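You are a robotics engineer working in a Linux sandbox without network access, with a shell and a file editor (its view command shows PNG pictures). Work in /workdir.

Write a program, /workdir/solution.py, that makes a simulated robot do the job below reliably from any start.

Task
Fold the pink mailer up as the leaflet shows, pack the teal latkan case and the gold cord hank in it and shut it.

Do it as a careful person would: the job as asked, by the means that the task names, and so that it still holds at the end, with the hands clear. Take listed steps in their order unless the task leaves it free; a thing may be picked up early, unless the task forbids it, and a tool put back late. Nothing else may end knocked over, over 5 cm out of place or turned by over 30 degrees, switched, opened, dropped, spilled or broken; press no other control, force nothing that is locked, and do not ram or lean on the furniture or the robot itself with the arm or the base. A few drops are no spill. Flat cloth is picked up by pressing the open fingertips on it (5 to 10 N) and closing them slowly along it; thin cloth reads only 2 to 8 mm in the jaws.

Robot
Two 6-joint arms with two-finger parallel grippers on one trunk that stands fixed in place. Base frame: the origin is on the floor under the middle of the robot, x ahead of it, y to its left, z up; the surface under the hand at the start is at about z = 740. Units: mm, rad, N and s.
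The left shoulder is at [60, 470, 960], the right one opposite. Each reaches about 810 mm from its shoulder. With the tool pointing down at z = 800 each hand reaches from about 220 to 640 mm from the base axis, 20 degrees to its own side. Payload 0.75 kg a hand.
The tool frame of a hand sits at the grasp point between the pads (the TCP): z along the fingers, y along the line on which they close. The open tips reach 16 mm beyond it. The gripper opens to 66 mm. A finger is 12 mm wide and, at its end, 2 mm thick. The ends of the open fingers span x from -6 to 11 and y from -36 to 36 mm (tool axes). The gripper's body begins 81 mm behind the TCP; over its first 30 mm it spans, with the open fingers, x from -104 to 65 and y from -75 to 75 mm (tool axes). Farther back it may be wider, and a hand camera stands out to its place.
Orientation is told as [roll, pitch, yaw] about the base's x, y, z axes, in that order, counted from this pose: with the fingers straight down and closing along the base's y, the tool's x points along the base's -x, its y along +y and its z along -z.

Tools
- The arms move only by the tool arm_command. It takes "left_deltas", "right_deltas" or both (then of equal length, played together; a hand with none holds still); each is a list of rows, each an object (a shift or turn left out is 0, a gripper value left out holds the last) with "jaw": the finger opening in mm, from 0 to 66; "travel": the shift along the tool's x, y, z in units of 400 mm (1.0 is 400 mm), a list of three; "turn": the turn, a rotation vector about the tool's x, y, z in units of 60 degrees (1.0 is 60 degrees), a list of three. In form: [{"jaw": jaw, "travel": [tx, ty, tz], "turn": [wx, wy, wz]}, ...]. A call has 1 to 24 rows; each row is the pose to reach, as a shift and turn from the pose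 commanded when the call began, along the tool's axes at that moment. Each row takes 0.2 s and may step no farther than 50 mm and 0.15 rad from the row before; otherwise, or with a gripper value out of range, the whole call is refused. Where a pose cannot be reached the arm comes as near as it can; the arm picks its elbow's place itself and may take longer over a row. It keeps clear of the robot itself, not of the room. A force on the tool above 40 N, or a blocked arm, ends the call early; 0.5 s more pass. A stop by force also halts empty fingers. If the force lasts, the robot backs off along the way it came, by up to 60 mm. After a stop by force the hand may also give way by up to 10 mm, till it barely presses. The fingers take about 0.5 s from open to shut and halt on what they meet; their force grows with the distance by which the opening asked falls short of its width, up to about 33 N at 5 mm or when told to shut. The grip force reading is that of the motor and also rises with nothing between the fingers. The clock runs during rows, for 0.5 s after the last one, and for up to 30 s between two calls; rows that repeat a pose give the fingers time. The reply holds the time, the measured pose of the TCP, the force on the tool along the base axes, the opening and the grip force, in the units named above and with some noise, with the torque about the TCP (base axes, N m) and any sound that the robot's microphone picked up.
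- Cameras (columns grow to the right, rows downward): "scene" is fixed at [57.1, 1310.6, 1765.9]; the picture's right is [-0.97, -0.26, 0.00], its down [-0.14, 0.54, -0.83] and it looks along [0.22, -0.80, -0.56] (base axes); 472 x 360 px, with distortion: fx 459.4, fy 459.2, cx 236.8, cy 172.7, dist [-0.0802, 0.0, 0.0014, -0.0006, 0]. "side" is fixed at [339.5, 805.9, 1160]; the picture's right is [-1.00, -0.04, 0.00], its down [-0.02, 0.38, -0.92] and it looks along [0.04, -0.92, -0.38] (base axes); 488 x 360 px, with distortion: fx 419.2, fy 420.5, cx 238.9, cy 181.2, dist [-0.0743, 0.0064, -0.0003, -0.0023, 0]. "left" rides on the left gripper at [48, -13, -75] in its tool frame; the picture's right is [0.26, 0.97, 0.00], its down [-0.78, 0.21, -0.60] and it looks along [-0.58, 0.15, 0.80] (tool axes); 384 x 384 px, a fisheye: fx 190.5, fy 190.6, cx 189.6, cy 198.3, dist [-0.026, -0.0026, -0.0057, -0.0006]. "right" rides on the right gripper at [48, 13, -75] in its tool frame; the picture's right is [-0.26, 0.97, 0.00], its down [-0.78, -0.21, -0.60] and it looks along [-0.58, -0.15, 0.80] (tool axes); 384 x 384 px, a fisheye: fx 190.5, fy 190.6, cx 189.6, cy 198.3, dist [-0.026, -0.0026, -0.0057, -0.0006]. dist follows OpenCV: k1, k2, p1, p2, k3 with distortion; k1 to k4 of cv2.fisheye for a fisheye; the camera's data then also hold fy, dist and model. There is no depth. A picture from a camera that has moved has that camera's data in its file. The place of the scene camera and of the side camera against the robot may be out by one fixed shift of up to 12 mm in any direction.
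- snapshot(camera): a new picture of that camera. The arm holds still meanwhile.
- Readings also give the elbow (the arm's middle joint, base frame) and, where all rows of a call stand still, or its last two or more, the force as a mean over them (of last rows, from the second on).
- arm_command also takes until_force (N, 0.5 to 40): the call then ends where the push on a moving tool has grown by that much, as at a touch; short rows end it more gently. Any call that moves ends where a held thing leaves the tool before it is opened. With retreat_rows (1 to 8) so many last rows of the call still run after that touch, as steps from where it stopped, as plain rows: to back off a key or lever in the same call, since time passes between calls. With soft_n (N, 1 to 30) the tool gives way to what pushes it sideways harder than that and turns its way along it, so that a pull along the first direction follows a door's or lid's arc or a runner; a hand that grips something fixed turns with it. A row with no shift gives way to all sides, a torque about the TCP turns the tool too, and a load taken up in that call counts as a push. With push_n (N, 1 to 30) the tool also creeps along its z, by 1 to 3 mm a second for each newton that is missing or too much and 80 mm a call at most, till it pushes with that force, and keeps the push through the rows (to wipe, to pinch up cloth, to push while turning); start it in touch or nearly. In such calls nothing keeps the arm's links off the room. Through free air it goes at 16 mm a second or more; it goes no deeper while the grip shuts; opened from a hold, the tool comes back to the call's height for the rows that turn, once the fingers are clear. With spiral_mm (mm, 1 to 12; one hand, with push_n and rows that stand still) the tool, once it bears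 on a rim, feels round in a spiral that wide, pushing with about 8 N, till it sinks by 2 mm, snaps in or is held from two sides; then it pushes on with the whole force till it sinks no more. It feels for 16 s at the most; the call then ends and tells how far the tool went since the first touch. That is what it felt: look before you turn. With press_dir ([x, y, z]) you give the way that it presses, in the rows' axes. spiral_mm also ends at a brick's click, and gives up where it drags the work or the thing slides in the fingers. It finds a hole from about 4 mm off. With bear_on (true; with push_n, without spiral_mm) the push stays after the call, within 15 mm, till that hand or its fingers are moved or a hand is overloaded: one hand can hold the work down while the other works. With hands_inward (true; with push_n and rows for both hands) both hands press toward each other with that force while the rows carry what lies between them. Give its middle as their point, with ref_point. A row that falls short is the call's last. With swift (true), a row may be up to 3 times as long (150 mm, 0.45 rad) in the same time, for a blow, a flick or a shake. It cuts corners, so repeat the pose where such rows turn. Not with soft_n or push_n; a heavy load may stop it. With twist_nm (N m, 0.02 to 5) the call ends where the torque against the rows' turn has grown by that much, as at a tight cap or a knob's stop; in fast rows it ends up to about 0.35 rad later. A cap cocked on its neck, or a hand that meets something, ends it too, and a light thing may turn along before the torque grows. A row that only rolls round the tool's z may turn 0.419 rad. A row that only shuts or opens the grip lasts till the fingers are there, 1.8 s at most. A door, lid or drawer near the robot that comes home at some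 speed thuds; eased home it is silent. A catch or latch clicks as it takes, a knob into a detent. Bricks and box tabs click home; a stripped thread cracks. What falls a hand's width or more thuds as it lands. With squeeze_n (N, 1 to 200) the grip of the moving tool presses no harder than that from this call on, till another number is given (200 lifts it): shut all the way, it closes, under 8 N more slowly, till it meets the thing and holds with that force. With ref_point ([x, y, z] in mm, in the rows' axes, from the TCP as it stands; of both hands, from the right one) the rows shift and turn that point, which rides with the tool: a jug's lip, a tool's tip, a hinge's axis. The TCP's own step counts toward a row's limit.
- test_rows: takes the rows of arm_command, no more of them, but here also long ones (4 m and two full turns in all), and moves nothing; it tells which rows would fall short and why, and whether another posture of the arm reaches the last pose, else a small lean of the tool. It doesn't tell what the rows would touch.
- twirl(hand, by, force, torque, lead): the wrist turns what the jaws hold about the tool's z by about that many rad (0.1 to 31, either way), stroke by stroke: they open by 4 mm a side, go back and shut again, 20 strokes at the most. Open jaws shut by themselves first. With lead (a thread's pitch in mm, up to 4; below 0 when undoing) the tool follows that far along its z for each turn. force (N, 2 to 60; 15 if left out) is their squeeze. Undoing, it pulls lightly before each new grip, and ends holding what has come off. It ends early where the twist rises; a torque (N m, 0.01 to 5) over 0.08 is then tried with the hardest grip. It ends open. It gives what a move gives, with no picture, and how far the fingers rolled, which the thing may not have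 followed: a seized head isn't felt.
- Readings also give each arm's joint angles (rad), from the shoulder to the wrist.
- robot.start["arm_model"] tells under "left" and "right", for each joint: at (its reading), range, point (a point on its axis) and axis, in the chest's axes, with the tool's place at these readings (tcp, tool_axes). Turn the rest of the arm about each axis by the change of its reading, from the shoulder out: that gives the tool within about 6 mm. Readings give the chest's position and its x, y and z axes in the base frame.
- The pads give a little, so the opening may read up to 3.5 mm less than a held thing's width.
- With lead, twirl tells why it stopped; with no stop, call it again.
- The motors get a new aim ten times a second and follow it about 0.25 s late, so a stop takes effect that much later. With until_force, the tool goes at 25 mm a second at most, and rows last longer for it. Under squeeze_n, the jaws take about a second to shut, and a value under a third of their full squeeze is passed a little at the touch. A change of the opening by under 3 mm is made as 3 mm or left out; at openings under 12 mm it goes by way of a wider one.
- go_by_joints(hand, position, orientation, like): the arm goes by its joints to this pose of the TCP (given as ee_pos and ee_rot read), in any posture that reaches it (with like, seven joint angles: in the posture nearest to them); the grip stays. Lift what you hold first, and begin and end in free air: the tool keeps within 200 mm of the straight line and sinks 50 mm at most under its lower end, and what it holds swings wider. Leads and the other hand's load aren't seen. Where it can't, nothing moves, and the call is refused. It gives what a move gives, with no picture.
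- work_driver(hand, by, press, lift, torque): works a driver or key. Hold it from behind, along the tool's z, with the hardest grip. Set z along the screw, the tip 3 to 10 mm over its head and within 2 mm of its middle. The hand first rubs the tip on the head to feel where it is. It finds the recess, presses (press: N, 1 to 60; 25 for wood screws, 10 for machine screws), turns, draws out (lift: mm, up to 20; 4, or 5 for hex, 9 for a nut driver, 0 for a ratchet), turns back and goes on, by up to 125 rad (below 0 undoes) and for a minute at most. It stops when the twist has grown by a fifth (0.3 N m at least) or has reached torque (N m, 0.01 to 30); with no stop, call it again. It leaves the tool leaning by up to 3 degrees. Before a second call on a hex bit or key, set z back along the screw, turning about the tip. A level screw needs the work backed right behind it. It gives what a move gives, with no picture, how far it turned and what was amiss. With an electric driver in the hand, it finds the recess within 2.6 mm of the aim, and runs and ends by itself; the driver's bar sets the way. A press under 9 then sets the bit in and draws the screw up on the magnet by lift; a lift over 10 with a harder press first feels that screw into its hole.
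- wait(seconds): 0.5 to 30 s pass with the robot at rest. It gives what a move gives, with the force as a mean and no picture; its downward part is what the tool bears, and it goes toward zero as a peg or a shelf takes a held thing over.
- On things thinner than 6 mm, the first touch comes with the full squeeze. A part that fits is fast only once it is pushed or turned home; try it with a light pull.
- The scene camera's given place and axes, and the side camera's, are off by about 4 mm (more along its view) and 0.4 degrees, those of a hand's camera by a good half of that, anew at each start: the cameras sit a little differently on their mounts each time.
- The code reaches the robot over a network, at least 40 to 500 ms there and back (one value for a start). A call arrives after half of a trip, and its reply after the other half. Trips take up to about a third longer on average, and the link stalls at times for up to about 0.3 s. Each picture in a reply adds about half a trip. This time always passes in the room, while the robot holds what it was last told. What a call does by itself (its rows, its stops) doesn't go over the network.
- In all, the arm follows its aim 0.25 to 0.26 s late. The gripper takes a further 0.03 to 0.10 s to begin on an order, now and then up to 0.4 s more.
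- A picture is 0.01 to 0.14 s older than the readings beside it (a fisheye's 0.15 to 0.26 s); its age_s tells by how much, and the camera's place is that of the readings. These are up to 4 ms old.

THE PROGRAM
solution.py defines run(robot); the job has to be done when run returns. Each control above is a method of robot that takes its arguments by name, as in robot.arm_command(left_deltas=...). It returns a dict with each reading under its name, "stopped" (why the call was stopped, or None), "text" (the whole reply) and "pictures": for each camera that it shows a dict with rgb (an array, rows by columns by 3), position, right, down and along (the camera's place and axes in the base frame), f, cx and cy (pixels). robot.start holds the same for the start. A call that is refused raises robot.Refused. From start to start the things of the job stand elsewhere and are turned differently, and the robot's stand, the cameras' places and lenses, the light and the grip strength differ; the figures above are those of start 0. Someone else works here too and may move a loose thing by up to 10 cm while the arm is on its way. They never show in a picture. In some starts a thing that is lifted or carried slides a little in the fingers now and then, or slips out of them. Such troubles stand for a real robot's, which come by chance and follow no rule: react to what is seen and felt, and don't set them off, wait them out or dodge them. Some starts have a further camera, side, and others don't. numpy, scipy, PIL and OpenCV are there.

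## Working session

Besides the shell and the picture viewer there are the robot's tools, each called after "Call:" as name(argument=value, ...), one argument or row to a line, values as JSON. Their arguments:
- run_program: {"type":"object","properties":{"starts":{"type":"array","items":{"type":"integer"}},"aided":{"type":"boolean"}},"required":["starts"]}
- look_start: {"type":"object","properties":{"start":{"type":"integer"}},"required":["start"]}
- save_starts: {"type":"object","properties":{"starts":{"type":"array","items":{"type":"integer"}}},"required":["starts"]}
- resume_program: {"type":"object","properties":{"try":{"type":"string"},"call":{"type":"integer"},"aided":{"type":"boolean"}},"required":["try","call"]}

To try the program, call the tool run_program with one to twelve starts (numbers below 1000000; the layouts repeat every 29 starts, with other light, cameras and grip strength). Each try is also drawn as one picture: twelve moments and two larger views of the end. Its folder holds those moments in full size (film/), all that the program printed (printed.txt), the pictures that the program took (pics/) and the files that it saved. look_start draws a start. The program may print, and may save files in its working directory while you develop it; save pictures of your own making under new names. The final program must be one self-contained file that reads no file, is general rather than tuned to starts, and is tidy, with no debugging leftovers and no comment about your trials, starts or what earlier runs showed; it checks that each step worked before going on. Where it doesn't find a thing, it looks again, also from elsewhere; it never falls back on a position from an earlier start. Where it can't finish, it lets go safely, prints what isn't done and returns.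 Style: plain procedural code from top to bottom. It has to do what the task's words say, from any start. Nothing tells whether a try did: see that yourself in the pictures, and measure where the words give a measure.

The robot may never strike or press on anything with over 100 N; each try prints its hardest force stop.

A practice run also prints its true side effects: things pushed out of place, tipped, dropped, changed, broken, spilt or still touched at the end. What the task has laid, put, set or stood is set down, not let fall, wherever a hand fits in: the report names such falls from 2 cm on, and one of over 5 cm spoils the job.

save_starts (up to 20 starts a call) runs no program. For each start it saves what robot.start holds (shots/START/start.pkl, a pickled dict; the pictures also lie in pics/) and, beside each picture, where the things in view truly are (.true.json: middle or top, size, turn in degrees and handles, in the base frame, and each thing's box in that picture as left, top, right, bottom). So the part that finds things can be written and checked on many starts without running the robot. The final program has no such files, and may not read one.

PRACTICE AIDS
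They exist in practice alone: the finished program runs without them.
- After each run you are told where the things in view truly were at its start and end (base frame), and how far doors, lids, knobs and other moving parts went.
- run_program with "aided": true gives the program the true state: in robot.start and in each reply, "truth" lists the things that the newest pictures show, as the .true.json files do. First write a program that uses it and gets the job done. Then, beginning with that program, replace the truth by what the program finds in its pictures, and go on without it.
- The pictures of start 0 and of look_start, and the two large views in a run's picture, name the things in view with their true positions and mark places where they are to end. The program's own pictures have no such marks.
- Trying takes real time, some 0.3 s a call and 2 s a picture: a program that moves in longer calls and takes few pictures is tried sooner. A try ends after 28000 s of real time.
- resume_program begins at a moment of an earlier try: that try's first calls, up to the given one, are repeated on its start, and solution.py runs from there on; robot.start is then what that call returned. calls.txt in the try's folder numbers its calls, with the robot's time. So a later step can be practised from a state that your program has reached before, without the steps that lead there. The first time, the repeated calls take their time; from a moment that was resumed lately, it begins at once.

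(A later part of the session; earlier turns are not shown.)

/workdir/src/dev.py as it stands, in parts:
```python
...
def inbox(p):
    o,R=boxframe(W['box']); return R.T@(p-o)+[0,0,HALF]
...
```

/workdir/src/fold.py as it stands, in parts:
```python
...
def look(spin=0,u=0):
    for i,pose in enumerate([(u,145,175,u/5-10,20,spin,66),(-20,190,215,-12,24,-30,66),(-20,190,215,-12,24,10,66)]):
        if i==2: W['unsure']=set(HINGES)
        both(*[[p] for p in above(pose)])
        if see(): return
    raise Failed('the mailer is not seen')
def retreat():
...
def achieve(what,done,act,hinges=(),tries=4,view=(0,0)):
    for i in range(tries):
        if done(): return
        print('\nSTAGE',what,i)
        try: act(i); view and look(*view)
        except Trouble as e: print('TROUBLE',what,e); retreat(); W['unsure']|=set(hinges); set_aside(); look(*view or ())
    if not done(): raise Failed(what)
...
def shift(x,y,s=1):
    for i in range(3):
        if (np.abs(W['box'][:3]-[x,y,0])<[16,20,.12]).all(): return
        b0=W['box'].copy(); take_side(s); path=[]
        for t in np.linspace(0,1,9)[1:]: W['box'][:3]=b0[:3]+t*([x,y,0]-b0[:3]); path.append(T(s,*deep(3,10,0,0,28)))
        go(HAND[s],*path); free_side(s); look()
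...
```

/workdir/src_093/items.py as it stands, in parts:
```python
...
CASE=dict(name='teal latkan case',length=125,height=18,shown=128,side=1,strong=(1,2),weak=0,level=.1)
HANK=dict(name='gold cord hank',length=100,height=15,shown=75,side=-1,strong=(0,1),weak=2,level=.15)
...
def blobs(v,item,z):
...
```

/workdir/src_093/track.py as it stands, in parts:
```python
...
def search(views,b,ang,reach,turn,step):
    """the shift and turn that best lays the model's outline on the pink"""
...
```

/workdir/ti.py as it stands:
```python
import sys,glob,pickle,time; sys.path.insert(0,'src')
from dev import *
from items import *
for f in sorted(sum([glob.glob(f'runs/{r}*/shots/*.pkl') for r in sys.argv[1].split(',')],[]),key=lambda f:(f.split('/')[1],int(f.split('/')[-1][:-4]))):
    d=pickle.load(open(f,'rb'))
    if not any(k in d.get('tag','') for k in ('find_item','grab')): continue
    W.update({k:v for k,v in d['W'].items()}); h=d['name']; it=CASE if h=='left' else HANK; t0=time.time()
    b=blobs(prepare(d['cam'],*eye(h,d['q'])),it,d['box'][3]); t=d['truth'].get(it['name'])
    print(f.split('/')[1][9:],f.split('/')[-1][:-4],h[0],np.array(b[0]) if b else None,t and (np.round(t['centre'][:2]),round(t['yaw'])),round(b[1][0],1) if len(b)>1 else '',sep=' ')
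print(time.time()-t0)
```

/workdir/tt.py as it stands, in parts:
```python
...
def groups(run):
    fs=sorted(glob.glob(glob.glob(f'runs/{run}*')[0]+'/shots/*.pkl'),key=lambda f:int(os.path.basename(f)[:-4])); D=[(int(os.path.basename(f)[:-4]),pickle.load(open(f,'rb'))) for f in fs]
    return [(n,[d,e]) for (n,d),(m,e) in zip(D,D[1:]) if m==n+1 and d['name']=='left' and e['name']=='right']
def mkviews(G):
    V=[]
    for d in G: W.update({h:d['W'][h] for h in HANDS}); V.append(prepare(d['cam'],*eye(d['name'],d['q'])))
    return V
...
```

```bash
cd /workdir && cat > ti3.py <<'E'
from tt import *
from items import *
for n,G in groups(sys.argv[1]):
    if n<int(sys.argv[2]): continue
    V=mkviews(G); W['box']=G[0]['box']
    for it,below in ((CASE,2.8),(HANK,20.8)):
        print(n,it['name'][:4],*[np.array([odd,*inbox([x,y,0])[:2],t,a,b]) for v in V for odd,x,y,t,a,b in blobs(v,it,W['box'][3]+below)[:2]])
E
python3 ti3.py 093_start5 310 | head -8
cat > sm.py <<'E'
import sys,glob,re
for d in sorted(glob.glob(f'/workdir/runs/{sys.argv[1]}*'),key=lambda d:int(d.split('start')[-1]) if 'start' in d else 0):
    out=[]; lo=100
    try: L=open(d+'/log.txt').read().split('\n')
    except: continue
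    for l in L:
        if l.startswith('STAGE'):
            w=l.split(); out.append('|'+('' if w[-1]=='0' else f'RETRY{w[-1]}'))
        elif l.startswith('bundle'): lo=min([lo]+[float(x) for x in re.findall(r'[\d.]+',l.split(']')[0])])
        elif 'see' in l[:7]:
            f=float(re.search(r'fit ([\d.]+)',l)[1]); e=[float(x) for x in re.findall(r'-?[\d.]+(?:e.\d+)?',re.search(r'\[(.*?)\]',l)[1])]
            out+=[f'{a}{int(t)}'+(f'({x})' if abs(int(x))>5 else '') for a,t,x in re.findall(r'(\w+)\*=(-?\d+)([+-]\d+)',l)]
            if f<.7: out.append(f'fit{f}')
            if '#' in l and max(map(abs,e))>5: out.append(f'ERR{e}')
        elif l.startswith(('TROUBLE','FAILED','DONE')): out.append('<<'+l[:130]+'>>')
        elif l.startswith('STOPPED') and 'left the tool' not in l: out.append('<<'+l[:70]+'>>')
        elif l.startswith('packed?'): pass
        else:
            m=re.match(r'#(\d+) (toggle|stroke|pulled|moved|held|dwell|lid|press)',l)
            if m: out.append({'toggle':'t','stroke':'s','pulled':'d','moved':'m'}.get(m[2]) or '{'+','.join(re.findall(r'(?:front|top.|tuck|lid)=\d+',l))+'}')
            out+=[f'"{x}"' for x in re.findall(r'heard: ([^\]]*)',l)]
    print(d.split('/')[-1],f'b{lo:.0f}',' '.join(out).replace('{}','').replace('"click, click"','CC'))
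E
python3 sm.py 093_start18
```

```text
311 teal [  0.5  31.8 293.9  97.7  52.  126.5] [  7.3 208.9 518.9 132.7  15.9  34.1] [  3.3  35.6 294.   99.7  79.2 139.9]
311 gold [   1.2  104.  -334.7   39.8   52.5   90.4] [   4.9   75.9 -357.4    2.2   15.6   29.1]
359 teal [  0.5  27.2   1.  177.4  48.3 120.4] [  7.3 213.8 517.2 132.9  16.   34.1] [  0.4  26.3  13.8 177.5  49.3 131.6]
359 gold [   0.7  100.3 -336.4   41.2   52.2   79.8] [   3.5   73.2 -360.6    2.8   23.    45.1]
377 teal [ 5.  22.5 44.6 90.  36.  47. ] [  7.4 215.7 514.3 135.   15.6  33.2] [ 5.8 22.6 66.1 90.  27.  46. ] [  7.   20.6 -48.1  71.1  14.5  43. ]
377 gold [  0.3  22.2  -2.1 175.8  45.2  78.3] [  0.3  22.2   2.7 176.4  45.7  78.3]
383 teal [ 4.8 23.6 43.1 86.1 38.2 46.7] [  7.4 217.9 513.  135.   15.6  33.2] [  0.2   6.7  22.3 154.1  49.3 128. ] [   7.8 -239.8  -96.3  112.6   16.2   23.4]
383 gold [  0.3  23.2  -2.3 176.2  44.9  78.5] [  0.3  23.2   2.5 176.4  48.3  77.9]Traceback (most recent call last):
  File "/workdir/sm.py", line 9, in <module>
    elif l.startswith('bundle'): lo=min([lo]+[float(x) for x in re.findall(r'[\d.]+',l.split(']')[0])])
                                              ~~~~~^^^
ValueError: could not convert string to float: '.'
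```

```bash
cd /workdir && sed -i "s/re.findall(r'\[\\\\d.\]+',l.split/re.findall(r'\\\\d[\\\\d.]*',l.split/" sm.py && python3 sm.py 093_start5
```

```text
093_start5 b0 d d d bearL16 bearL85 bearR18 bearR87 d back45 d front12 {front=145} front145(-55) fearL88 fearR88 d d innerL17 innerR17 fit0.57 fit0.47 fit0.48 {topL=126,topR=123} topL69 topR71(+11) outerL41 back90 back90 back89 t t t s CC outerR82(-36) t t s CC  wingL93  wingR94 tuck42 {lid=12,tuck=145} {lid=34,tuck=148} lid34 {lid=70,tuck=142} {lid=91,tuck=89} lid91 <<DONE 445 4 1554>>
```

Call:
run_program(
  starts=[18,21,10,0,1,2,3,4],
  aided=true,
)

```text
start 18: the program ran to its end; ended at 1262 s after 499 calls; force stops 0; side effects: none; picture: runs/094_start18/film.png
truly, at the start (base frame, mm): pink mailer middle [314.0, 49.0, 741.0], turned -91.0 degrees; teal latkan case middle [396.0, 345.0, 749.0], turned 25.0 degrees; pink mailer inside top [318.0, 49.0, 743.0], turned -91.0 degrees; gold cord hank middle [410.0, -287.0, 748.0], turned -156.0 degrees; pink mailer left back ear middle [404.0, 162.0, 741.0], turned to 0.0 degrees (shut 90.0, open 0.0); pink mailer left outer wall middle [317.0, 174.0, 741.0], turned to -0.0 degrees (shut 90.0, open 0.0); pink mailer left wall top middle [318.0, 209.0, 741.0], turned to 0.0 degrees (shut 90.0, open 0.0); pink mailer left inner wall middle [319.0, 243.0, 741.0], turned to 0.0 degrees (shut 90.0, open 0.0); pink mailer left lid wing middle [492.0, 150.0, 741.0], turned to 0.0 degrees (shut 90.0, open 0.0); pink mailer back wall middle [402.0, 47.0, 741.0], turned to -0.0 degrees (shut 90.0, open 0.0); pink mailer left front ear middle [231.0, 166.0, 741.0], turned to -0.0 degrees (shut 90.0, open 0.0); pink mailer lid middle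 [489.0, 45.0, 741.0], turned to -0.0 degrees (shut 90.0, open 0.0); pink mailer right outer wall middle [311.0, -76.0, 741.0], turned to -0.0 degrees (shut 90.0, open 0.0); pink mailer right wall top middle [310.0, -111.0, 741.0], turned to 0.0 degrees (shut 90.0, open 0.0); pink mailer right front ear middle [225.0, -64.0, 741.0], turned to -0.0 degrees (shut 90.0, open 0.0); pink mailer right inner wall middle [309.0, -145.0, 741.0], turned to 0.0 degrees (shut 90.0, open 0.0)
truly, at the end (base frame, mm): pink mailer middle [397.0, -3.0, 741.0], turned -112.0 degrees; teal latkan case middle [420.0, -9.0, 752.0], turned -22.0 degrees; pink mailer inside top [401.0, -4.0, 743.0], turned -112.0 degrees; gold cord hank middle [414.0, -6.0, 769.0], turned -23.0 degrees; pink mailer right lid wing middle [364.0, -77.0, 818.0], turned to 92.3 degrees (shut 90.0, open 0.0); pink mailer right wall top middle [364.0, -86.0, 805.0], turned to 82.0 degrees (shut 90.0, open 0.0); pink mailer left lid wing middle [425.0, 75.0, 818.0], turned to 88.4 degrees (shut 90.0, open 0.0); pink mailer left wall top middle [430.0, 81.0, 805.0], turned to 88.7 degrees (shut 90.0, open 0.0); pink mailer tuck flap middle [349.0, 17.0, 848.0], turned to 84.9 degrees (shut 90.0, open 0.0); pink mailer right outer wall middle [363.0, -90.0, 773.0], turned to 89.6 degrees (shut 90.0, open 0.0); pink mailer right back ear middle [392.0, -98.0, 771.0], turned to 89.5 degrees (shut 90.0, open 0.0); pink mailer right inner wall middle [365.0, -83.0, 774.0], turned to 97.3 degrees (shut 90.0, open 0.0); pink mailer lid middle [407.0, -7.0, 837.0], turned to 52.9 degrees (shut 90.0, open 0.0); pink mailer right front ear middle [335.0, -75.0, 771.0], turned to 89.5 degrees (shut 90.0, open 0.0); pink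 mailer left front ear middle [401.0, 93.0, 771.0], turned to 89.5 degrees (shut 90.0, open 0.0); pink mailer left outer wall middle [432.0, 84.0, 773.0], turned to 89.6 degrees (shut 90.0, open 0.0)
truly, parts that move: pink mailer left back ear turns from 90 (shut) to 0 (open) degrees: 0 at the start, 0 to 172 on the way, 89.5 at the end; pink mailer left outer wall turns from 90 (shut) to 0 (open) degrees: -0 at the start, -0 to 90.4 on the way, 89.6 at the end; pink mailer left wall top turns from 90 (shut) to 0 (open) degrees: 0 at the start, -0.3 to 122.2 on the way, 88.7 at the end; pink mailer left inner wall turns from 90 (shut) to 0 (open) degrees: 0 at the start, -0.7 to 110 on the way, 91.2 at the end; pink mailer left lid wing turns from 90 (shut) to 0 (open) degrees: 0 at the start, -1.4 to 155.8 on the way, 88.4 at the end; pink mailer back wall turns from 90 (shut) to 0 (open) degrees: -0 at the start, -0 to 91.2 on the way, 91.2 at the end; pink mailer left front ear turns from 90 (shut) to 0 (open) degrees: -0 at the start, -16.4 to 147.9 on the way, 89.5 at the end; pink mailer lid turns from 90 (shut) to 0 (open) degrees: -0 at the start, -5.2 to 86.4 on the way, 52.9 at the end
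FAILED 499 Failed('the lid is not shut') ['part3', 'closing', 'achieve'] 1587

start 21: the program ran to its end; ended at 1073 s after 510 calls; force stops 1, the hardest at 40 N; side effects: none; picture: runs/094_start21/film.png
truly, at the start (base frame, mm): pink mailer middle [292.0, -138.0, 741.0], turned -67.0 degrees; teal latkan case middle [387.0, 219.0, 749.0], turned 153.0 degrees; pink mailer inside top [296.0, -137.0, 743.0], turned -67.0 degrees; gold cord hank middle [421.0, -425.0, 748.0], turned -1.0 degrees; pink mailer left back ear middle [327.0, 1.0, 741.0], turned to 0.0 degrees (shut 90.0, open 0.0); pink mailer left outer wall middle [243.0, -23.0, 741.0], turned to -0.0 degrees (shut 90.0, open 0.0); pink mailer left wall top middle [230.0, 9.0, 741.0], turned to 0.0 degrees (shut 90.0, open 0.0); pink mailer left inner wall middle [216.0, 40.0, 741.0], turned to 0.0 degrees (shut 90.0, open 0.0); pink mailer back wall middle [373.0, -104.0, 741.0], turned to -0.0 degrees (shut 90.0, open 0.0); pink mailer left lid wing middle [412.0, 27.0, 741.0], turned to 0.0 degrees (shut 90.0, open 0.0); pink mailer left front ear middle [167.0, -66.0, 741.0], turned to -0.0 degrees (shut 90.0, open 0.0); pink mailer right inner wall middle [368.0, -317.0, 741.0], turned to 0.0 degrees (shut 90.0, open 0.0); pink mailer right wall top middle [354.0, -286.0, 741.0], turned to 0.0 degrees (shut 90.0, open 0.0); pink mailer lid middle [453.0, -71.0, 741.0], turned to -0.0 degrees (shut 90.0, open 0.0); pink mailer front wall middle [211.0, -173.0, 741.0], turned to 0.0 degrees (shut 90.0, open 0.0); pink mailer right outer wall middle [341.0, -254.0, 741.0], turned to -0.0 degrees (shut 90.0, open 0.0)
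truly, at the end (base frame, mm): pink mailer middle [368.0, 15.0, 741.0], turned -106.0 degrees; teal latkan case middle [396.0, 11.0, 752.0], turned -19.0 degrees; pink mailer inside top [371.0, 14.0, 743.0], turned -106.0 degrees; gold cord hank middle [391.0, 12.0, 769.0], turned -21.0 degrees; pink mailer left lid wing middle [388.0, 95.0, 818.0], turned to 88.3 degrees (shut 90.0, open 0.0); pink mailer right lid wing middle [342.0, -62.0, 818.0], turned to 92.4 degrees (shut 90.0, open 0.0); pink mailer left wall top middle [393.0, 101.0, 804.0], turned to 94.7 degrees (shut 90.0, open 0.0); pink mailer right wall top middle [342.0, -72.0, 805.0], turned to 84.3 degrees (shut 90.0, open 0.0); pink mailer left outer wall middle [394.0, 105.0, 773.0], turned to 89.6 degrees (shut 90.0, open 0.0); pink mailer left front ear middle [363.0, 110.0, 771.0], turned to 89.5 degrees (shut 90.0, open 0.0); pink mailer right outer wall middle [341.0, -75.0, 773.0], turned to 89.6 degrees (shut 90.0, open 0.0); pink mailer left inner wall middle [392.0, 98.0, 773.0], turned to 85.3 degrees (shut 90.0, open 0.0); pink mailer tuck flap middle [313.0, 31.0, 853.0], turned to 69.3 degrees (shut 90.0, open 0.0); pink mailer right back ear middle [372.0, -80.0, 771.0], turned to 89.5 degrees (shut 90.0, open 0.0); pink mailer right front ear middle [313.0, -63.0, 771.0], turned to 89.5 degrees (shut 90.0, open 0.0); pink mailer left back ear middle [422.0, 93.0, 771.0], turned to 89.5 degrees (shut 90.0, open 0.0)
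truly, parts that move: pink mailer left back ear turns from 90 (shut) to 0 (open) degrees: 0 at the start, 0 to 172 on the way, 89.5 at the end; pink mailer left outer wall turns from 90 (shut) to 0 (open) degrees: -0 at the start, -0 to 90.4 on the way, 89.6 at the end; pink mailer left wall top turns from 90 (shut) to 0 (open) degrees: 0 at the start, -0.4 to 126.2 on the way, 94.7 at the end; pink mailer left inner wall turns from 90 (shut) to 0 (open) degrees: 0 at the start, -12 to 111 on the way, 85.3 at the end; pink mailer back wall turns from 90 (shut) to 0 (open) degrees: -0 at the start, -0 to 91.2 on the way, 91.2 at the end; pink mailer left lid wing turns from 90 (shut) to 0 (open) degrees: 0 at the start, -1.4 to 155.9 on the way, 88.3 at the end; pink mailer left front ear turns from 90 (shut) to 0 (open) degrees: -0 at the start, -12.4 to 147.9 on the way, 89.5 at the end; pink mailer right inner wall turns from 90 (shut) to 0 (open) degrees: 0 at the start, -9.4 to 110.6 on the way, 95 at the end
FAILED 510 Failed('the lid is not shut') ['part3', 'closing', 'achieve'] 1416

start 10: the program ran to its end; ended at 1195 s after 585 calls; force stops 1, the hardest at 44 N; side effects: none; picture: runs/094_start10/film.png
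truly, at the start (base frame, mm): pink mailer middle [270.0, -23.0, 741.0], turned -92.0 degrees; teal latkan case middle [337.0, 325.0, 749.0], turned 169.0 degrees; pink mailer inside top [274.0, -23.0, 743.0], turned -92.0 degrees; gold cord hank middle [378.0, -316.0, 748.0], turned 30.0 degrees; pink mailer right back ear middle [352.0, -141.0, 741.0], turned to 0.0 degrees (shut 90.0, open 0.0); pink mailer right outer wall middle [265.0, -148.0, 741.0], turned to -0.0 degrees (shut 90.0, open 0.0); pink mailer right wall top middle [263.0, -182.0, 741.0], turned to 0.0 degrees (shut 90.0, open 0.0); pink mailer right inner wall middle [262.0, -217.0, 741.0], turned to 0.0 degrees (shut 90.0, open 0.0); pink mailer back wall middle [358.0, -26.0, 741.0], turned to -0.0 degrees (shut 90.0, open 0.0); pink mailer left inner wall middle [277.0, 171.0, 741.0], turned to 0.0 degrees (shut 90.0, open 0.0); pink mailer left wall top middle [276.0, 137.0, 741.0], turned to 0.0 degrees (shut 90.0, open 0.0); pink mailer right lid wing middle [440.0, -135.0, 741.0], turned to 0.0 degrees (shut 90.0, open 0.0); pink mailer left back ear middle [361.0, 89.0, 741.0], turned to 0.0 degrees (shut 90.0, open 0.0); pink mailer left outer wall middle [275.0, 102.0, 741.0], turned to -0.0 degrees (shut 90.0, open 0.0); pink mailer right front ear middle [179.0, -134.0, 741.0], turned to -0.0 degrees (shut 90.0, open 0.0); pink mailer lid middle [444.0, -30.0, 741.0], turned to -0.0 degrees (shut 90.0, open 0.0)
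truly, at the end (base frame, mm): pink mailer middle [362.0, -16.0, 741.0], turned -93.0 degrees; teal latkan case middle [338.0, -17.0, 752.0], turned 178.0 degrees; pink mailer inside top [366.0, -17.0, 743.0], turned -93.0 degrees; gold cord hank middle [338.0, -19.0, 769.0], turned 178.0 degrees; pink mailer left lid wing middle [366.0, 65.0, 823.0], turned to 91.0 degrees (shut 90.0, open 0.0); pink mailer right lid wing middle [356.0, -97.0, 823.0], turned to 92.2 degrees (shut 90.0, open 0.0); pink mailer left wall top middle [368.0, 74.0, 804.0], turned to 94.7 degrees (shut 90.0, open 0.0); pink mailer right wall top middle [357.0, -106.0, 805.0], turned to 86.2 degrees (shut 90.0, open 0.0); pink mailer tuck flap middle [328.0, -14.0, 904.0], turned to -32.6 degrees (shut 90.0, open 0.0); pink mailer left outer wall middle [368.0, 77.0, 773.0], turned to 89.6 degrees (shut 90.0, open 0.0); pink mailer right outer wall middle [357.0, -110.0, 773.0], turned to 89.6 degrees (shut 90.0, open 0.0); pink mailer left inner wall middle [367.0, 70.0, 773.0], turned to 85.6 degrees (shut 90.0, open 0.0); pink mailer right inner wall middle [358.0, -103.0, 774.0], turned to 93.1 degrees (shut 90.0, open 0.0); pink mailer left front ear middle [336.0, 75.0, 772.0], turned to 89.5 degrees (shut 90.0, open 0.0); pink mailer left back ear middle [399.0, 72.0, 771.0], turned to 89.6 degrees (shut 90.0, open 0.0); pink mailer right front ear middle [326.0, -105.0, 772.0], turned to 89.5 degrees (shut 90.0, open 0.0)
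truly, parts that move: pink mailer right back ear turns from 90 (shut) to 0 (open) degrees: 0 at the start, 0 to 172 on the way, 89.5 at the end; pink mailer right outer wall turns from 90 (shut) to 0 (open) degrees: -0 at the start, -0 to 90.4 on the way, 89.6 at the end; pink mailer right wall top turns from 90 (shut) to 0 (open) degrees: 0 at the start, -1.2 to 134.6 on the way, 86.2 at the end; pink mailer right inner wall turns from 90 (shut) to 0 (open) degrees: 0 at the start, -16.1 to 108 on the way, 93.1 at the end; pink mailer back wall turns from 90 (shut) to 0 (open) degrees: -0 at the start, -0 to 92.4 on the way, 91.2 at the end; pink mailer left inner wall turns from 90 (shut) to 0 (open) degrees: 0 at the start, -12.9 to 110.3 on the way, 85.6 at the end; pink mailer left wall top turns from 90 (shut) to 0 (open) degrees: 0 at the start, -0.5 to 129.6 on the way, 94.7 at the end; pink mailer right lid wing turns from 90 (shut) to 0 (open) degrees: 0 at the start, -0.1 to 154.5 on the way, 92.2 at the end
DONE 585 2 1494

start 0: the program ran to its end; ended at 1001 s after 452 calls; force stops 0; side effects: none; picture: runs/094_start0/film.png
truly, at the start (base frame, mm): pink mailer middle [335.0, -50.0, 741.0], turned -106.0 degrees; teal latkan case middle [398.0, 295.0, 749.0], turned -76.0 degrees; pink mailer inside top [339.0, -51.0, 743.0], turned -106.0 degrees; gold cord hank middle [413.0, -335.0, 748.0], turned -154.0 degrees; pink mailer right outer wall middle [300.0, -170.0, 741.0], turned to -0.0 degrees (shut 90.0, open 0.0); pink mailer right wall top middle [290.0, -203.0, 741.0], turned to 0.0 degrees (shut 90.0, open 0.0); pink mailer left front ear middle [285.0, 85.0, 741.0], turned to -0.0 degrees (shut 90.0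, open 0.0); pink mailer right inner wall middle [281.0, -236.0, 741.0], turned to 0.0 degrees (shut 90.0, open 0.0); pink mailer right back ear middle [386.0, -185.0, 741.0], turned to 0.0 degrees (shut 90.0, open 0.0); pink mailer right front ear middle [220.0, -136.0, 741.0], turned to -0.0 degrees (shut 90.0, open 0.0); pink mailer left outer wall middle [371.0, 70.0, 741.0], turned to -0.0 degrees (shut 90.0, open 0.0); pink mailer front wall middle [251.0, -25.0, 741.0], turned to 0.0 degrees (shut 90.0, open 0.0); pink mailer left wall top middle [380.0, 103.0, 741.0], turned to 0.0 degrees (shut 90.0, open 0.0); pink mailer left inner wall middle [390.0, 136.0, 741.0], turned to 0.0 degrees (shut 90.0, open 0.0); pink mailer back wall middle [420.0, -75.0, 741.0], turned to -0.0 degrees (shut 90.0, open 0.0); pink mailer right lid wing middle [474.0, -200.0, 741.0], turned to 0.0 degrees (shut 90.0, open 0.0)
truly, at the end (base frame, mm): pink mailer middle [329.0, 10.0, 741.0], turned -91.0 degrees; teal latkan case middle [354.0, 9.0, 752.0], turned 180.0 degrees; pink mailer inside top [333.0, 10.0, 743.0], turned -91.0 degrees; gold cord hank middle [351.0, 12.0, 769.0], turned -2.0 degrees; pink mailer left wall top middle [330.0, 101.0, 804.0], turned to 94.7 degrees (shut 90.0, open 0.0); pink mailer right wall top middle [327.0, -80.0, 805.0], turned to 82.1 degrees (shut 90.0, open 0.0); pink mailer left lid wing middle [331.0, 92.0, 779.0], turned to 89.9 degrees (shut 90.0, open 0.0); pink mailer left outer wall middle [330.0, 104.0, 773.0], turned to 89.6 degrees (shut 90.0, open 0.0); pink mailer right lid wing middle [328.0, -71.0, 779.0], turned to 91.9 degrees (shut 90.0, open 0.0); pink mailer right outer wall middle [327.0, -83.0, 773.0],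 turned to 89.6 degrees (shut 90.0, open 0.0); pink mailer left inner wall middle [330.0, 97.0, 773.0], turned to 84.6 degrees (shut 90.0, open 0.0); pink mailer right inner wall middle [327.0, -76.0, 774.0], turned to 97.2 degrees (shut 90.0, open 0.0); pink mailer left back ear middle [361.0, 100.0, 771.0], turned to 89.5 degrees (shut 90.0, open 0.0); pink mailer right back ear middle [358.0, -80.0, 771.0], turned to 89.5 degrees (shut 90.0, open 0.0); pink mailer left front ear middle [298.0, 101.0, 772.0], turned to 89.5 degrees (shut 90.0, open 0.0); pink mailer right front ear middle [295.0, -79.0, 772.0], turned to 89.5 degrees (shut 90.0, open 0.0)
truly, parts that move: pink mailer right outer wall turns from 90 (shut) to 0 (open) degrees: -0 at the start, -0.2 to 90.4 on the way, 89.6 at the end; pink mailer right wall top turns from 90 (shut) to 0 (open) degrees: 0 at the start, -0.3 to 124.2 on the way, 82.1 at the end; pink mailer left front ear turns from 90 (shut) to 0 (open) degrees: -0 at the start, -26.4 to 147.4 on the way, 89.5 at the end; pink mailer right inner wall turns from 90 (shut) to 0 (open) degrees: 0 at the start, -2.6 to 110.2 on the way, 97.2 at the end; pink mailer right back ear turns from 90 (shut) to 0 (open) degrees: 0 at the start, 0 to 172 on the way, 89.5 at the end; pink mailer right front ear turns from 90 (shut) to 0 (open) degrees: -0 at the start, -26.4 to 148 on the way, 89.5 at the end; pink mailer left outer wall turns from 90 (shut) to 0 (open) degrees: -0 at the start, -0 to 90.4 on the way, 89.6 at the end; pink mailer front wall turns from 90 (shut) to 0 (open) degrees: 0 at the start, 0 to 145.9 on the way, 89.2 at the end
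DONE 452 2 1307

start 1: the program ran to its end; ended at 414 s after 213 calls; force stops 0; side effects: none; picture: runs/094_start1/film.png
truly, at the start (base frame, mm): pink mailer middle [261.0, 30.0, 741.0], turned -114.0 degrees; teal latkan case middle [414.0, 368.0, 749.0], turned 99.0 degrees; pink mailer inside top [265.0, 28.0, 743.0], turned -114.0 degrees; gold cord hank middle [330.0, -253.0, 748.0], turned -67.0 degrees; pink mailer left outer wall middle [313.0, 144.0, 741.0], turned to -0.0 degrees (shut 90.0, open 0.0); pink mailer left wall top middle [327.0, 176.0, 741.0], turned to 0.0 degrees (shut 90.0, open 0.0); pink mailer left inner wall middle [341.0, 207.0, 741.0], turned to 0.0 degrees (shut 90.0, open 0.0); pink mailer left back ear middle [387.0, 99.0, 741.0], turned to 0.0 degrees (shut 90.0, open 0.0); pink mailer left front ear middle [229.0, 170.0, 741.0], turned to -0.0 degrees (shut 90.0, open 0.0); pink mailer right back ear middle [293.0, -111.0, 741.0], turned to 0.0 degrees (shut 90.0, open 0.0); pink mailer back wall middle [342.0, -6.0, 741.0], turned to -0.0 degrees (shut 90.0, open 0.0); pink mailer right outer wall middle [210.0, -84.0, 741.0], turned to -0.0 degrees (shut 90.0, open 0.0); pink mailer right wall top middle [196.0, -116.0, 741.0], turned to 0.0 degrees (shut 90.0, open 0.0); pink mailer right lid wing middle [377.0, -138.0, 741.0], turned to 0.0 degrees (shut 90.0, open 0.0); pink mailer lid middle [420.0, -42.0, 741.0], turned to -0.0 degrees (shut 90.0, open 0.0); pink mailer right inner wall middle [182.0, -147.0, 741.0], turned to 0.0 degrees (shut 90.0, open 0.0)
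truly, at the end (base frame, mm): pink mailer middle [261.0, 30.0, 741.0], turned -114.0 degrees; teal latkan case middle [414.0, 368.0, 749.0], turned 99.0 degrees; pink mailer inside top [265.0, 28.0, 743.0], turned -114.0 degrees; gold cord hank middle [341.0, -320.0, 748.0], turned -91.0 degrees; pink mailer left wall top middle [327.0, 176.0, 741.0], turned to 0.0 degrees (shut 90.0, open 0.0); pink mailer left outer wall middle [313.0, 144.0, 741.0], turned to -0.0 degrees (shut 90.0, open 0.0); pink mailer left inner wall middle [341.0, 207.0, 741.0], turned to 0.0 degrees (shut 90.0, open 0.0); pink mailer left front ear middle [229.0, 170.0, 741.0], turned to -0.0 degrees (shut 90.0, open 0.0); pink mailer left back ear middle [387.0, 99.0, 741.0], turned to 0.0 degrees (shut 90.0, open 0.0); pink mailer right back ear middle [293.0, -111.0, 741.0], turned to 0.0 degrees (shut 90.0, open 0.0); pink mailer right outer wall middle [210.0, -84.0, 741.0], turned to -0.0 degrees (shut 90.0, open 0.0); pink mailer right wall top middle [196.0, -116.0, 741.0], turned to 0.0 degrees (shut 90.0, open 0.0); pink mailer right inner wall middle [182.0, -147.0, 741.0], turned to 0.0 degrees (shut 90.0, open 0.0); pink mailer front wall middle [181.0, 66.0, 741.0], turned to 0.0 degrees (shut 90.0, open 0.0); pink mailer right lid wing middle [377.0, -138.0, 741.0], turned to 0.0 degrees (shut 90.0, open 0.0); pink mailer back wall middle [342.0, -6.0, 741.0], turned to -0.0 degrees (shut 90.0, open 0.0)
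truly, parts that move: pink mailer left outer wall turns from 90 (shut) to 0 (open) degrees: -0 at the start, -0 to -0 on the way, -0 at the end; pink mailer left wall top turns from 90 (shut) to 0 (open) degrees: 0 at the start, 0 to 0 on the way, 0 at the end; pink mailer left inner wall turns from 90 (shut) to 0 (open) degrees: 0 at the start, 0 to 0 on the way, 0 at the end; pink mailer left back ear turns from 90 (shut) to 0 (open) degrees: 0 at the start, 0 to 0 on the way, 0 at the end; pink mailer left front ear turns from 90 (shut) to 0 (open) degrees: -0 at the start, -0 to -0 on the way, -0 at the end; pink mailer right back ear turns from 90 (shut) to 0 (open) degrees: 0 at the start, 0 to 0 on the way, 0 at the end; pink mailer back wall turns from 90 (shut) to 0 (open) degrees: -0 at the start, -0 to -0 on the way, -0 at the end; pink mailer right outer wall turns from 90 (shut) to 0 (open) degrees: -0 at the start, -0 to -0 on the way, -0 at the end
FAILED 213 Failed('the hands are not gauged') ['opening', 'achieve'] 325

start 2: the program ran to its end; ended at 379 s after 214 calls; force stops 0; side effects: none; picture: runs/094_start2/film.png
truly, at the start (base frame, mm): pink mailer middle [277.0, -65.0, 741.0], turned -115.0 degrees; teal latkan case middle [296.0, 221.0, 749.0], turned -13.0 degrees; pink mailer inside top [281.0, -67.0, 743.0], turned -115.0 degrees; gold cord hank middle [355.0, -385.0, 748.0], turned 179.0 degrees; pink mailer right lid wing middle [390.0, -236.0, 741.0], turned to 0.0 degrees (shut 90.0, open 0.0); pink mailer tuck flap middle [510.0, -176.0, 741.0], turned to -0.0 degrees (shut 90.0, open 0.0); pink mailer right back ear middle [306.0, -206.0, 741.0], turned to 0.0 degrees (shut 90.0, open 0.0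); pink mailer left outer wall middle [331.0, 47.0, 741.0], turned to -0.0 degrees (shut 90.0, open 0.0); pink mailer left front ear middle [248.0, 76.0, 741.0], turned to -0.0 degrees (shut 90.0, open 0.0); pink mailer left wall top middle [346.0, 79.0, 741.0], turned to 0.0 degrees (shut 90.0, open 0.0); pink mailer lid middle [435.0, -140.0, 741.0], turned to -0.0 degrees (shut 90.0, open 0.0); pink mailer left inner wall middle [361.0, 110.0, 741.0], turned to 0.0 degrees (shut 90.0, open 0.0); pink mailer front wall middle [198.0, -28.0, 741.0], turned to 0.0 degrees (shut 90.0, open 0.0); pink mailer left back ear middle [405.0, 1.0, 741.0], turned to 0.0 degrees (shut 90.0, open 0.0); pink kurti middle [574.0, -623.0, 772.0], its own corners (two of the hem, then the upper outer ends) [[570.0, -544.0, 741.0], [578.0, -616.0, 741.0], [476.0, -672.0, 741.0], [651.0, -568.0, 741.0]], the middle of its top edge [551.0, -707.0, 745.0], 20% lying open; pink mailer back wall middle [357.0, -103.0, 741.0], turned to -0.0 degrees (shut 90.0, open 0.0)
truly, at the end (base frame, mm): pink mailer middle [279.0, 2.0, 742.0], turned -107.0 degrees; teal latkan case middle [347.0, 316.0, 749.0], turned 91.0 degrees; pink mailer inside top [283.0, 1.0, 743.0], turned -107.0 degrees; gold cord hank middle [355.0, -385.0, 748.0], turned 179.0 degrees; pink mailer left wall top middle [327.0, 154.0, 742.0], turned to 0.1 degrees (shut 90.0, open 0.0); pink mailer left outer wall middle [317.0, 121.0, 742.0], turned to -0.0 degrees (shut 90.0, open 0.0); pink mailer left inner wall middle [337.0, 187.0, 742.0], turned to -0.0 degrees (shut 90.0, open 0.0); pink mailer right wall top middle [231.0, -151.0, 742.0], turned to 0.0 degrees (shut 90.0, open 0.0); pink mailer right outer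 wall middle [241.0, -117.0, 742.0], turned to 0.0 degrees (shut 90.0, open 0.0); pink mailer left front ear middle [231.0, 138.0, 742.0], turned to 0.0 degrees (shut 90.0, open 0.0); pink mailer right inner wall middle [221.0, -183.0, 742.0], turned to -0.0 degrees (shut 90.0, open 0.0); pink mailer right back ear middle [327.0, -134.0, 742.0], turned to 0.0 degrees (shut 90.0, open 0.0); pink mailer left back ear middle [396.0, 86.0, 742.0], turned to 0.0 degrees (shut 90.0, open 0.0); pink mailer right front ear middle [162.0, -82.0, 742.0], turned to 0.0 degrees (shut 90.0, open 0.0); pink mailer right lid wing middle [414.0, -151.0, 742.0], turned to 0.0 degrees (shut 90.0, open 0.0); pink mailer back wall middle [363.0, -25.0, 742.0], turned to -0.0 degrees (shut 90.0, open 0.0)
truly, parts that move: pink mailer right lid wing turns from 90 (shut) to 0 (open) degrees: 0 at the start, 0 to 0 on the way, 0 at the end; pink mailer tuck flap turns from 90 (shut) to 0 (open) degrees: -0 at the start, -0 to -0 on the way, -0 at the end; pink mailer right back ear turns from 90 (shut) to 0 (open) degrees: 0 at the start, 0 to 0 on the way, 0 at the end; pink mailer left outer wall turns from 90 (shut) to 0 (open) degrees: -0 at the start, -0 to -0 on the way, -0 at the end; pink mailer left front ear turns from 90 (shut) to 0 (open) degrees: -0 at the start, -0 to -0 on the way, 0 at the end; pink mailer left wall top turns from 90 (shut) to 0 (open) degrees: 0 at the start, 0 to 0.1 on the way, 0.1 at the end; pink mailer lid turns from 90 (shut) to 0 (open) degrees: -0 at the start, -0 to -0 on the way, 0 at the end; pink mailer left inner wall turns from 90 (shut) to 0 (open) degrees: 0 at the start, 0 to 0 on the way, -0 at the end
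FAILED 214 Failed('the hands are not gauged') ['opening', 'achieve'] 370

start 3: the program ran to its end; ended at 1118 s after 548 calls; force stops 0; side effects: order box flap is still touched; picture: runs/094_start3/film.png
truly, at the start (base frame, mm): pink mailer middle [346.0, -70.0, 741.0], turned -112.0 degrees; teal latkan case middle [324.0, 218.0, 749.0], turned 84.0 degrees; pink mailer inside top [350.0, -71.0, 743.0], turned -112.0 degrees; gold cord hank middle [282.0, -408.0, 748.0], turned 111.0 degrees; pink mailer left front ear middle [309.0, 69.0, 741.0], turned to -0.0 degrees (shut 90.0, open 0.0); pink mailer left outer wall middle [393.0, 46.0, 741.0], turned to -0.0 degrees (shut 90.0, open 0.0); pink mailer left wall top middle [406.0, 79.0, 741.0], turned to 0.0 degrees (shut 90.0, open 0.0); pink mailer left inner wall middle [419.0, 110.0, 741.0], turned to 0.0 degrees (shut 90.0, open 0.0); pink mailer front wall middle [265.0, -37.0, 741.0], turned to 0.0 degrees (shut 90.0, open 0.0); pink mailer left back ear middle [470.0, 5.0, 741.0], turned to 0.0 degrees (shut 90.0, open 0.0); pink mailer back wall middle [428.0, -103.0, 741.0], turned to -0.0 degrees (shut 90.0, open 0.0); pink mailer right back ear middle [384.0, -209.0, 741.0], turned to 0.0 degrees (shut 90.0, open 0.0); pink mailer right outer wall middle [300.0, -186.0, 741.0], turned to -0.0 degrees (shut 90.0, open 0.0); pink mailer right wall top middle [287.0, -218.0, 741.0], turned to 0.0 degrees (shut 90.0, open 0.0); pink mailer right inner wall middle [274.0, -250.0, 741.0], turned to 0.0 degrees (shut 90.0, open 0.0); pink mailer left lid wing middle [548.0, -37.0, 741.0], turned to 0.0 degrees (shut 90.0, open 0.0)
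truly, at the end (base frame, mm): pink mailer middle [496.0, -46.0, 741.0], turned -113.0 degrees; teal latkan case middle [517.0, -51.0, 752.0], turned -22.0 degrees; pink mailer inside top [499.0, -47.0, 743.0], turned -113.0 degrees; gold cord hank middle [514.0, -54.0, 769.0], turned 156.0 degrees; pink mailer tuck flap middle [426.0, -16.0, 798.0], turned to 44.2 degrees (shut 90.0, open 0.0); pink mailer front wall middle [444.0, -23.0, 773.0], turned to 90.6 degrees (shut 90.0, open 0.0); pink mailer right wall top middle [460.0, -129.0, 805.0], turned to 82.5 degrees (shut 90.0, open 0.0); pink mailer lid middle [496.0, -46.0, 810.0], turned to 83.4 degrees (shut 90.0, open 0.0); pink mailer left front ear middle [503.0, 49.0, 771.0], turned to 89.5 degrees (shut 90.0, open 0.0); pink mailer right lid wing middle [462.0, -119.0, 787.0], turned to 92.9 degrees (shut 90.0, open 0.0); pink mailer right outer wall middle [458.0, -132.0, 773.0], turned to 89.6 degrees (shut 90.0, open 0.0); pink mailer left lid wing middle [527.0, 31.0, 787.0], turned to 88.3 degrees (shut 90.0, open 0.0); pink mailer right inner wall middle [461.0, -125.0, 774.0], turned to 96.8 degrees (shut 90.0, open 0.0); pink mailer left inner wall middle [530.0, 34.0, 773.0], turned to 85.3 degrees (shut 90.0, open 0.0); pink mailer left wall top middle [532.0, 37.0, 804.0], turned to 94.7 degrees (shut 90.0, open 0.0); pink mailer left outer wall middle [533.0, 40.0, 773.0], turned to 89.6 degrees (shut 90.0, open 0.0)
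truly, parts that move: pink mailer left front ear turns from 90 (shut) to 0 (open) degrees: -0 at the start, -26.7 to 146.4 on the way, 89.5 at the end; pink mailer left outer wall turns from 90 (shut) to 0 (open) degrees: -0 at the start, -0 to 90.4 on the way, 89.6 at the end; pink mailer left wall top turns from 90 (shut) to 0 (open) degrees: 0 at the start, -0.1 to 127.1 on the way, 94.7 at the end; pink mailer left inner wall turns from 90 (shut) to 0 (open) degrees: 0 at the start, -11.1 to 110.8 on the way, 85.3 at the end; pink mailer front wall turns from 90 (shut) to 0 (open) degrees: 0 at the start, 0 to 146 on the way, 90.6 at the end; pink mailer left back ear turns from 90 (shut) to 0 (open) degrees: 0 at the start, 0 to 172 on the way, 89.5 at the end; pink mailer back wall turns from 90 (shut) to 0 (open) degrees: -0 at the start, -0 to 91.2 on the way, 91.2 at the end; pink mailer right back ear turns from 90 (shut) to 0 (open) degrees: 0 at the start, 0 to 172 on the way, 89.5 at the end
FAILED 548 Failed('the lid is not shut') ['part3', 'closing', 'achieve'] 1464

start 4: the program ran to its end; ended at 1045 s after 472 calls; force stops 0; side effects: none; picture: runs/094_start4/film.png
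truly, at the start (base frame, mm): pink mailer middle [328.0, 99.0, 741.0], turned -129.0 degrees; teal latkan case middle [436.0, 383.0, 749.0], turned 130.0 degrees; pink mailer inside top [331.0, 96.0, 743.0], turned -129.0 degrees; gold cord hank middle [342.0, -243.0, 748.0], turned -75.0 degrees; pink mailer right back ear middle [322.0, -45.0, 741.0], turned to 0.0 degrees (shut 90.0, open 0.0); pink mailer right lid wing middle [397.0, -93.0, 741.0], turned to 0.0 degrees (shut 90.0, open 0.0); pink mailer back wall middle [396.0, 43.0, 741.0], turned to -0.0 degrees (shut 90.0, open 0.0); pink mailer right outer wall middle [249.0, 2.0, 741.0], turned to -0.0 degrees (shut 90.0, open 0.0); pink mailer lid middle [463.0, -12.0, 741.0], turned to -0.0 degrees (shut 90.0, open 0.0); pink mailer right wall top middle [227.0, -25.0, 741.0], turned to -0.0 degrees (shut 90.0, open 0.0); pink mailer right inner wall middle [205.0, -52.0, 741.0], turned to 0.0 degrees (shut 90.0, open 0.0); pink mailer tuck flap middle [527.0, -64.0, 741.0], turned to -0.0 degrees (shut 90.0, open 0.0); pink mailer right front ear middle [188.0, 64.0, 741.0], turned to -0.0 degrees (shut 90.0, open 0.0); pink mailer left back ear middle [467.0, 133.0, 741.0], turned to 0.0 degrees (shut 90.0, open 0.0); pink mailer left lid wing middle [530.0, 70.0, 741.0], turned to 0.0 degrees (shut 90.0, open 0.0); pink mailer left front ear middle [333.0, 242.0, 741.0], turned to -0.0 degrees (shut 90.0, open 0.0)
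truly, at the end (base frame, mm): pink mailer middle [443.0, 8.0, 741.0], turned -85.0 degrees; teal latkan case middle [454.0, 9.0, 752.0], turned 4.0 degrees; pink mailer inside top [447.0, 8.0, 743.0], turned -85.0 degrees; gold cord hank middle [451.0, 6.0, 769.0], turned 4.0 degrees; pink mailer right lid wing middle [462.0, -72.0, 846.0], turned to 91.5 degrees (shut 90.0, open 0.0); pink mailer left lid wing middle [448.0, 91.0, 846.0], turned to 89.8 degrees (shut 90.0, open 0.0); pink mailer right wall top middle [451.0, -82.0, 805.0], turned to 82.2 degrees (shut 90.0, open 0.0); pink mailer left wall top middle [436.0, 98.0, 804.0], turned to 94.4 degrees (shut 90.0, open 0.0); pink mailer tuck flap middle [441.0, 8.0, 929.0], turned to 4.9 degrees (shut 90.0, open 0.0); pink mailer right front ear middle [420.0, -85.0, 772.0], turned to 89.5 degrees (shut 90.0, open 0.0); pink mailer left front ear middle [404.0, 95.0, 772.0], turned to 89.5 degrees (shut 90.0, open 0.0); pink mailer right outer wall middle [452.0, -85.0, 773.0], turned to 89.6 degrees (shut 90.0, open 0.0); pink mailer left outer wall middle [435.0, 101.0, 773.0], turned to 89.6 degrees (shut 90.0, open 0.0); pink mailer right inner wall middle [451.0, -78.0, 774.0], turned to 97.1 degrees (shut 90.0, open 0.0); pink mailer left inner wall middle [436.0, 94.0, 773.0], turned to 85.8 degrees (shut 90.0, open 0.0); pink mailer lid middle [476.0, 11.0, 855.0], turned to 22.7 degrees (shut 90.0, open 0.0)
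truly, parts that move: pink mailer right back ear turns from 90 (shut) to 0 (open) degrees: 0 at the start, 0 to 172 on the way, 89.5 at the end; pink mailer right lid wing turns from 90 (shut) to 0 (open) degrees: 0 at the start, -0.4 to 153.1 on the way, 91.5 at the end; pink mailer back wall turns from 90 (shut) to 0 (open) degrees: -0 at the start, -0 to 91.2 on the way, 91.2 at the end; pink mailer right outer wall turns from 90 (shut) to 0 (open) degrees: -0 at the start, -0.1 to 90.4 on the way, 89.6 at the end; pink mailer lid turns from 90 (shut) to 0 (open) degrees: -0 at the start, -5 to 41.9 on the way, 22.7 at the end; pink mailer right wall top turns from 90 (shut) to 0 (open) degrees: -0 at the start, -0.6 to 128.4 on the way, 82.2 at the end; pink mailer right inner wall turns from 90 (shut) to 0 (open) degrees: 0 at the start, -10.7 to 110.2 on the way, 97.1 at the end; pink mailer tuck flap turns from 90 (shut) to 0 (open) degrees: -0 at the start, -0.1 to 11.7 on the way, 4.9 at the end
FAILED 472 Failed('the lid is not shut') ['part3', 'closing', 'achieve'] 1321
```

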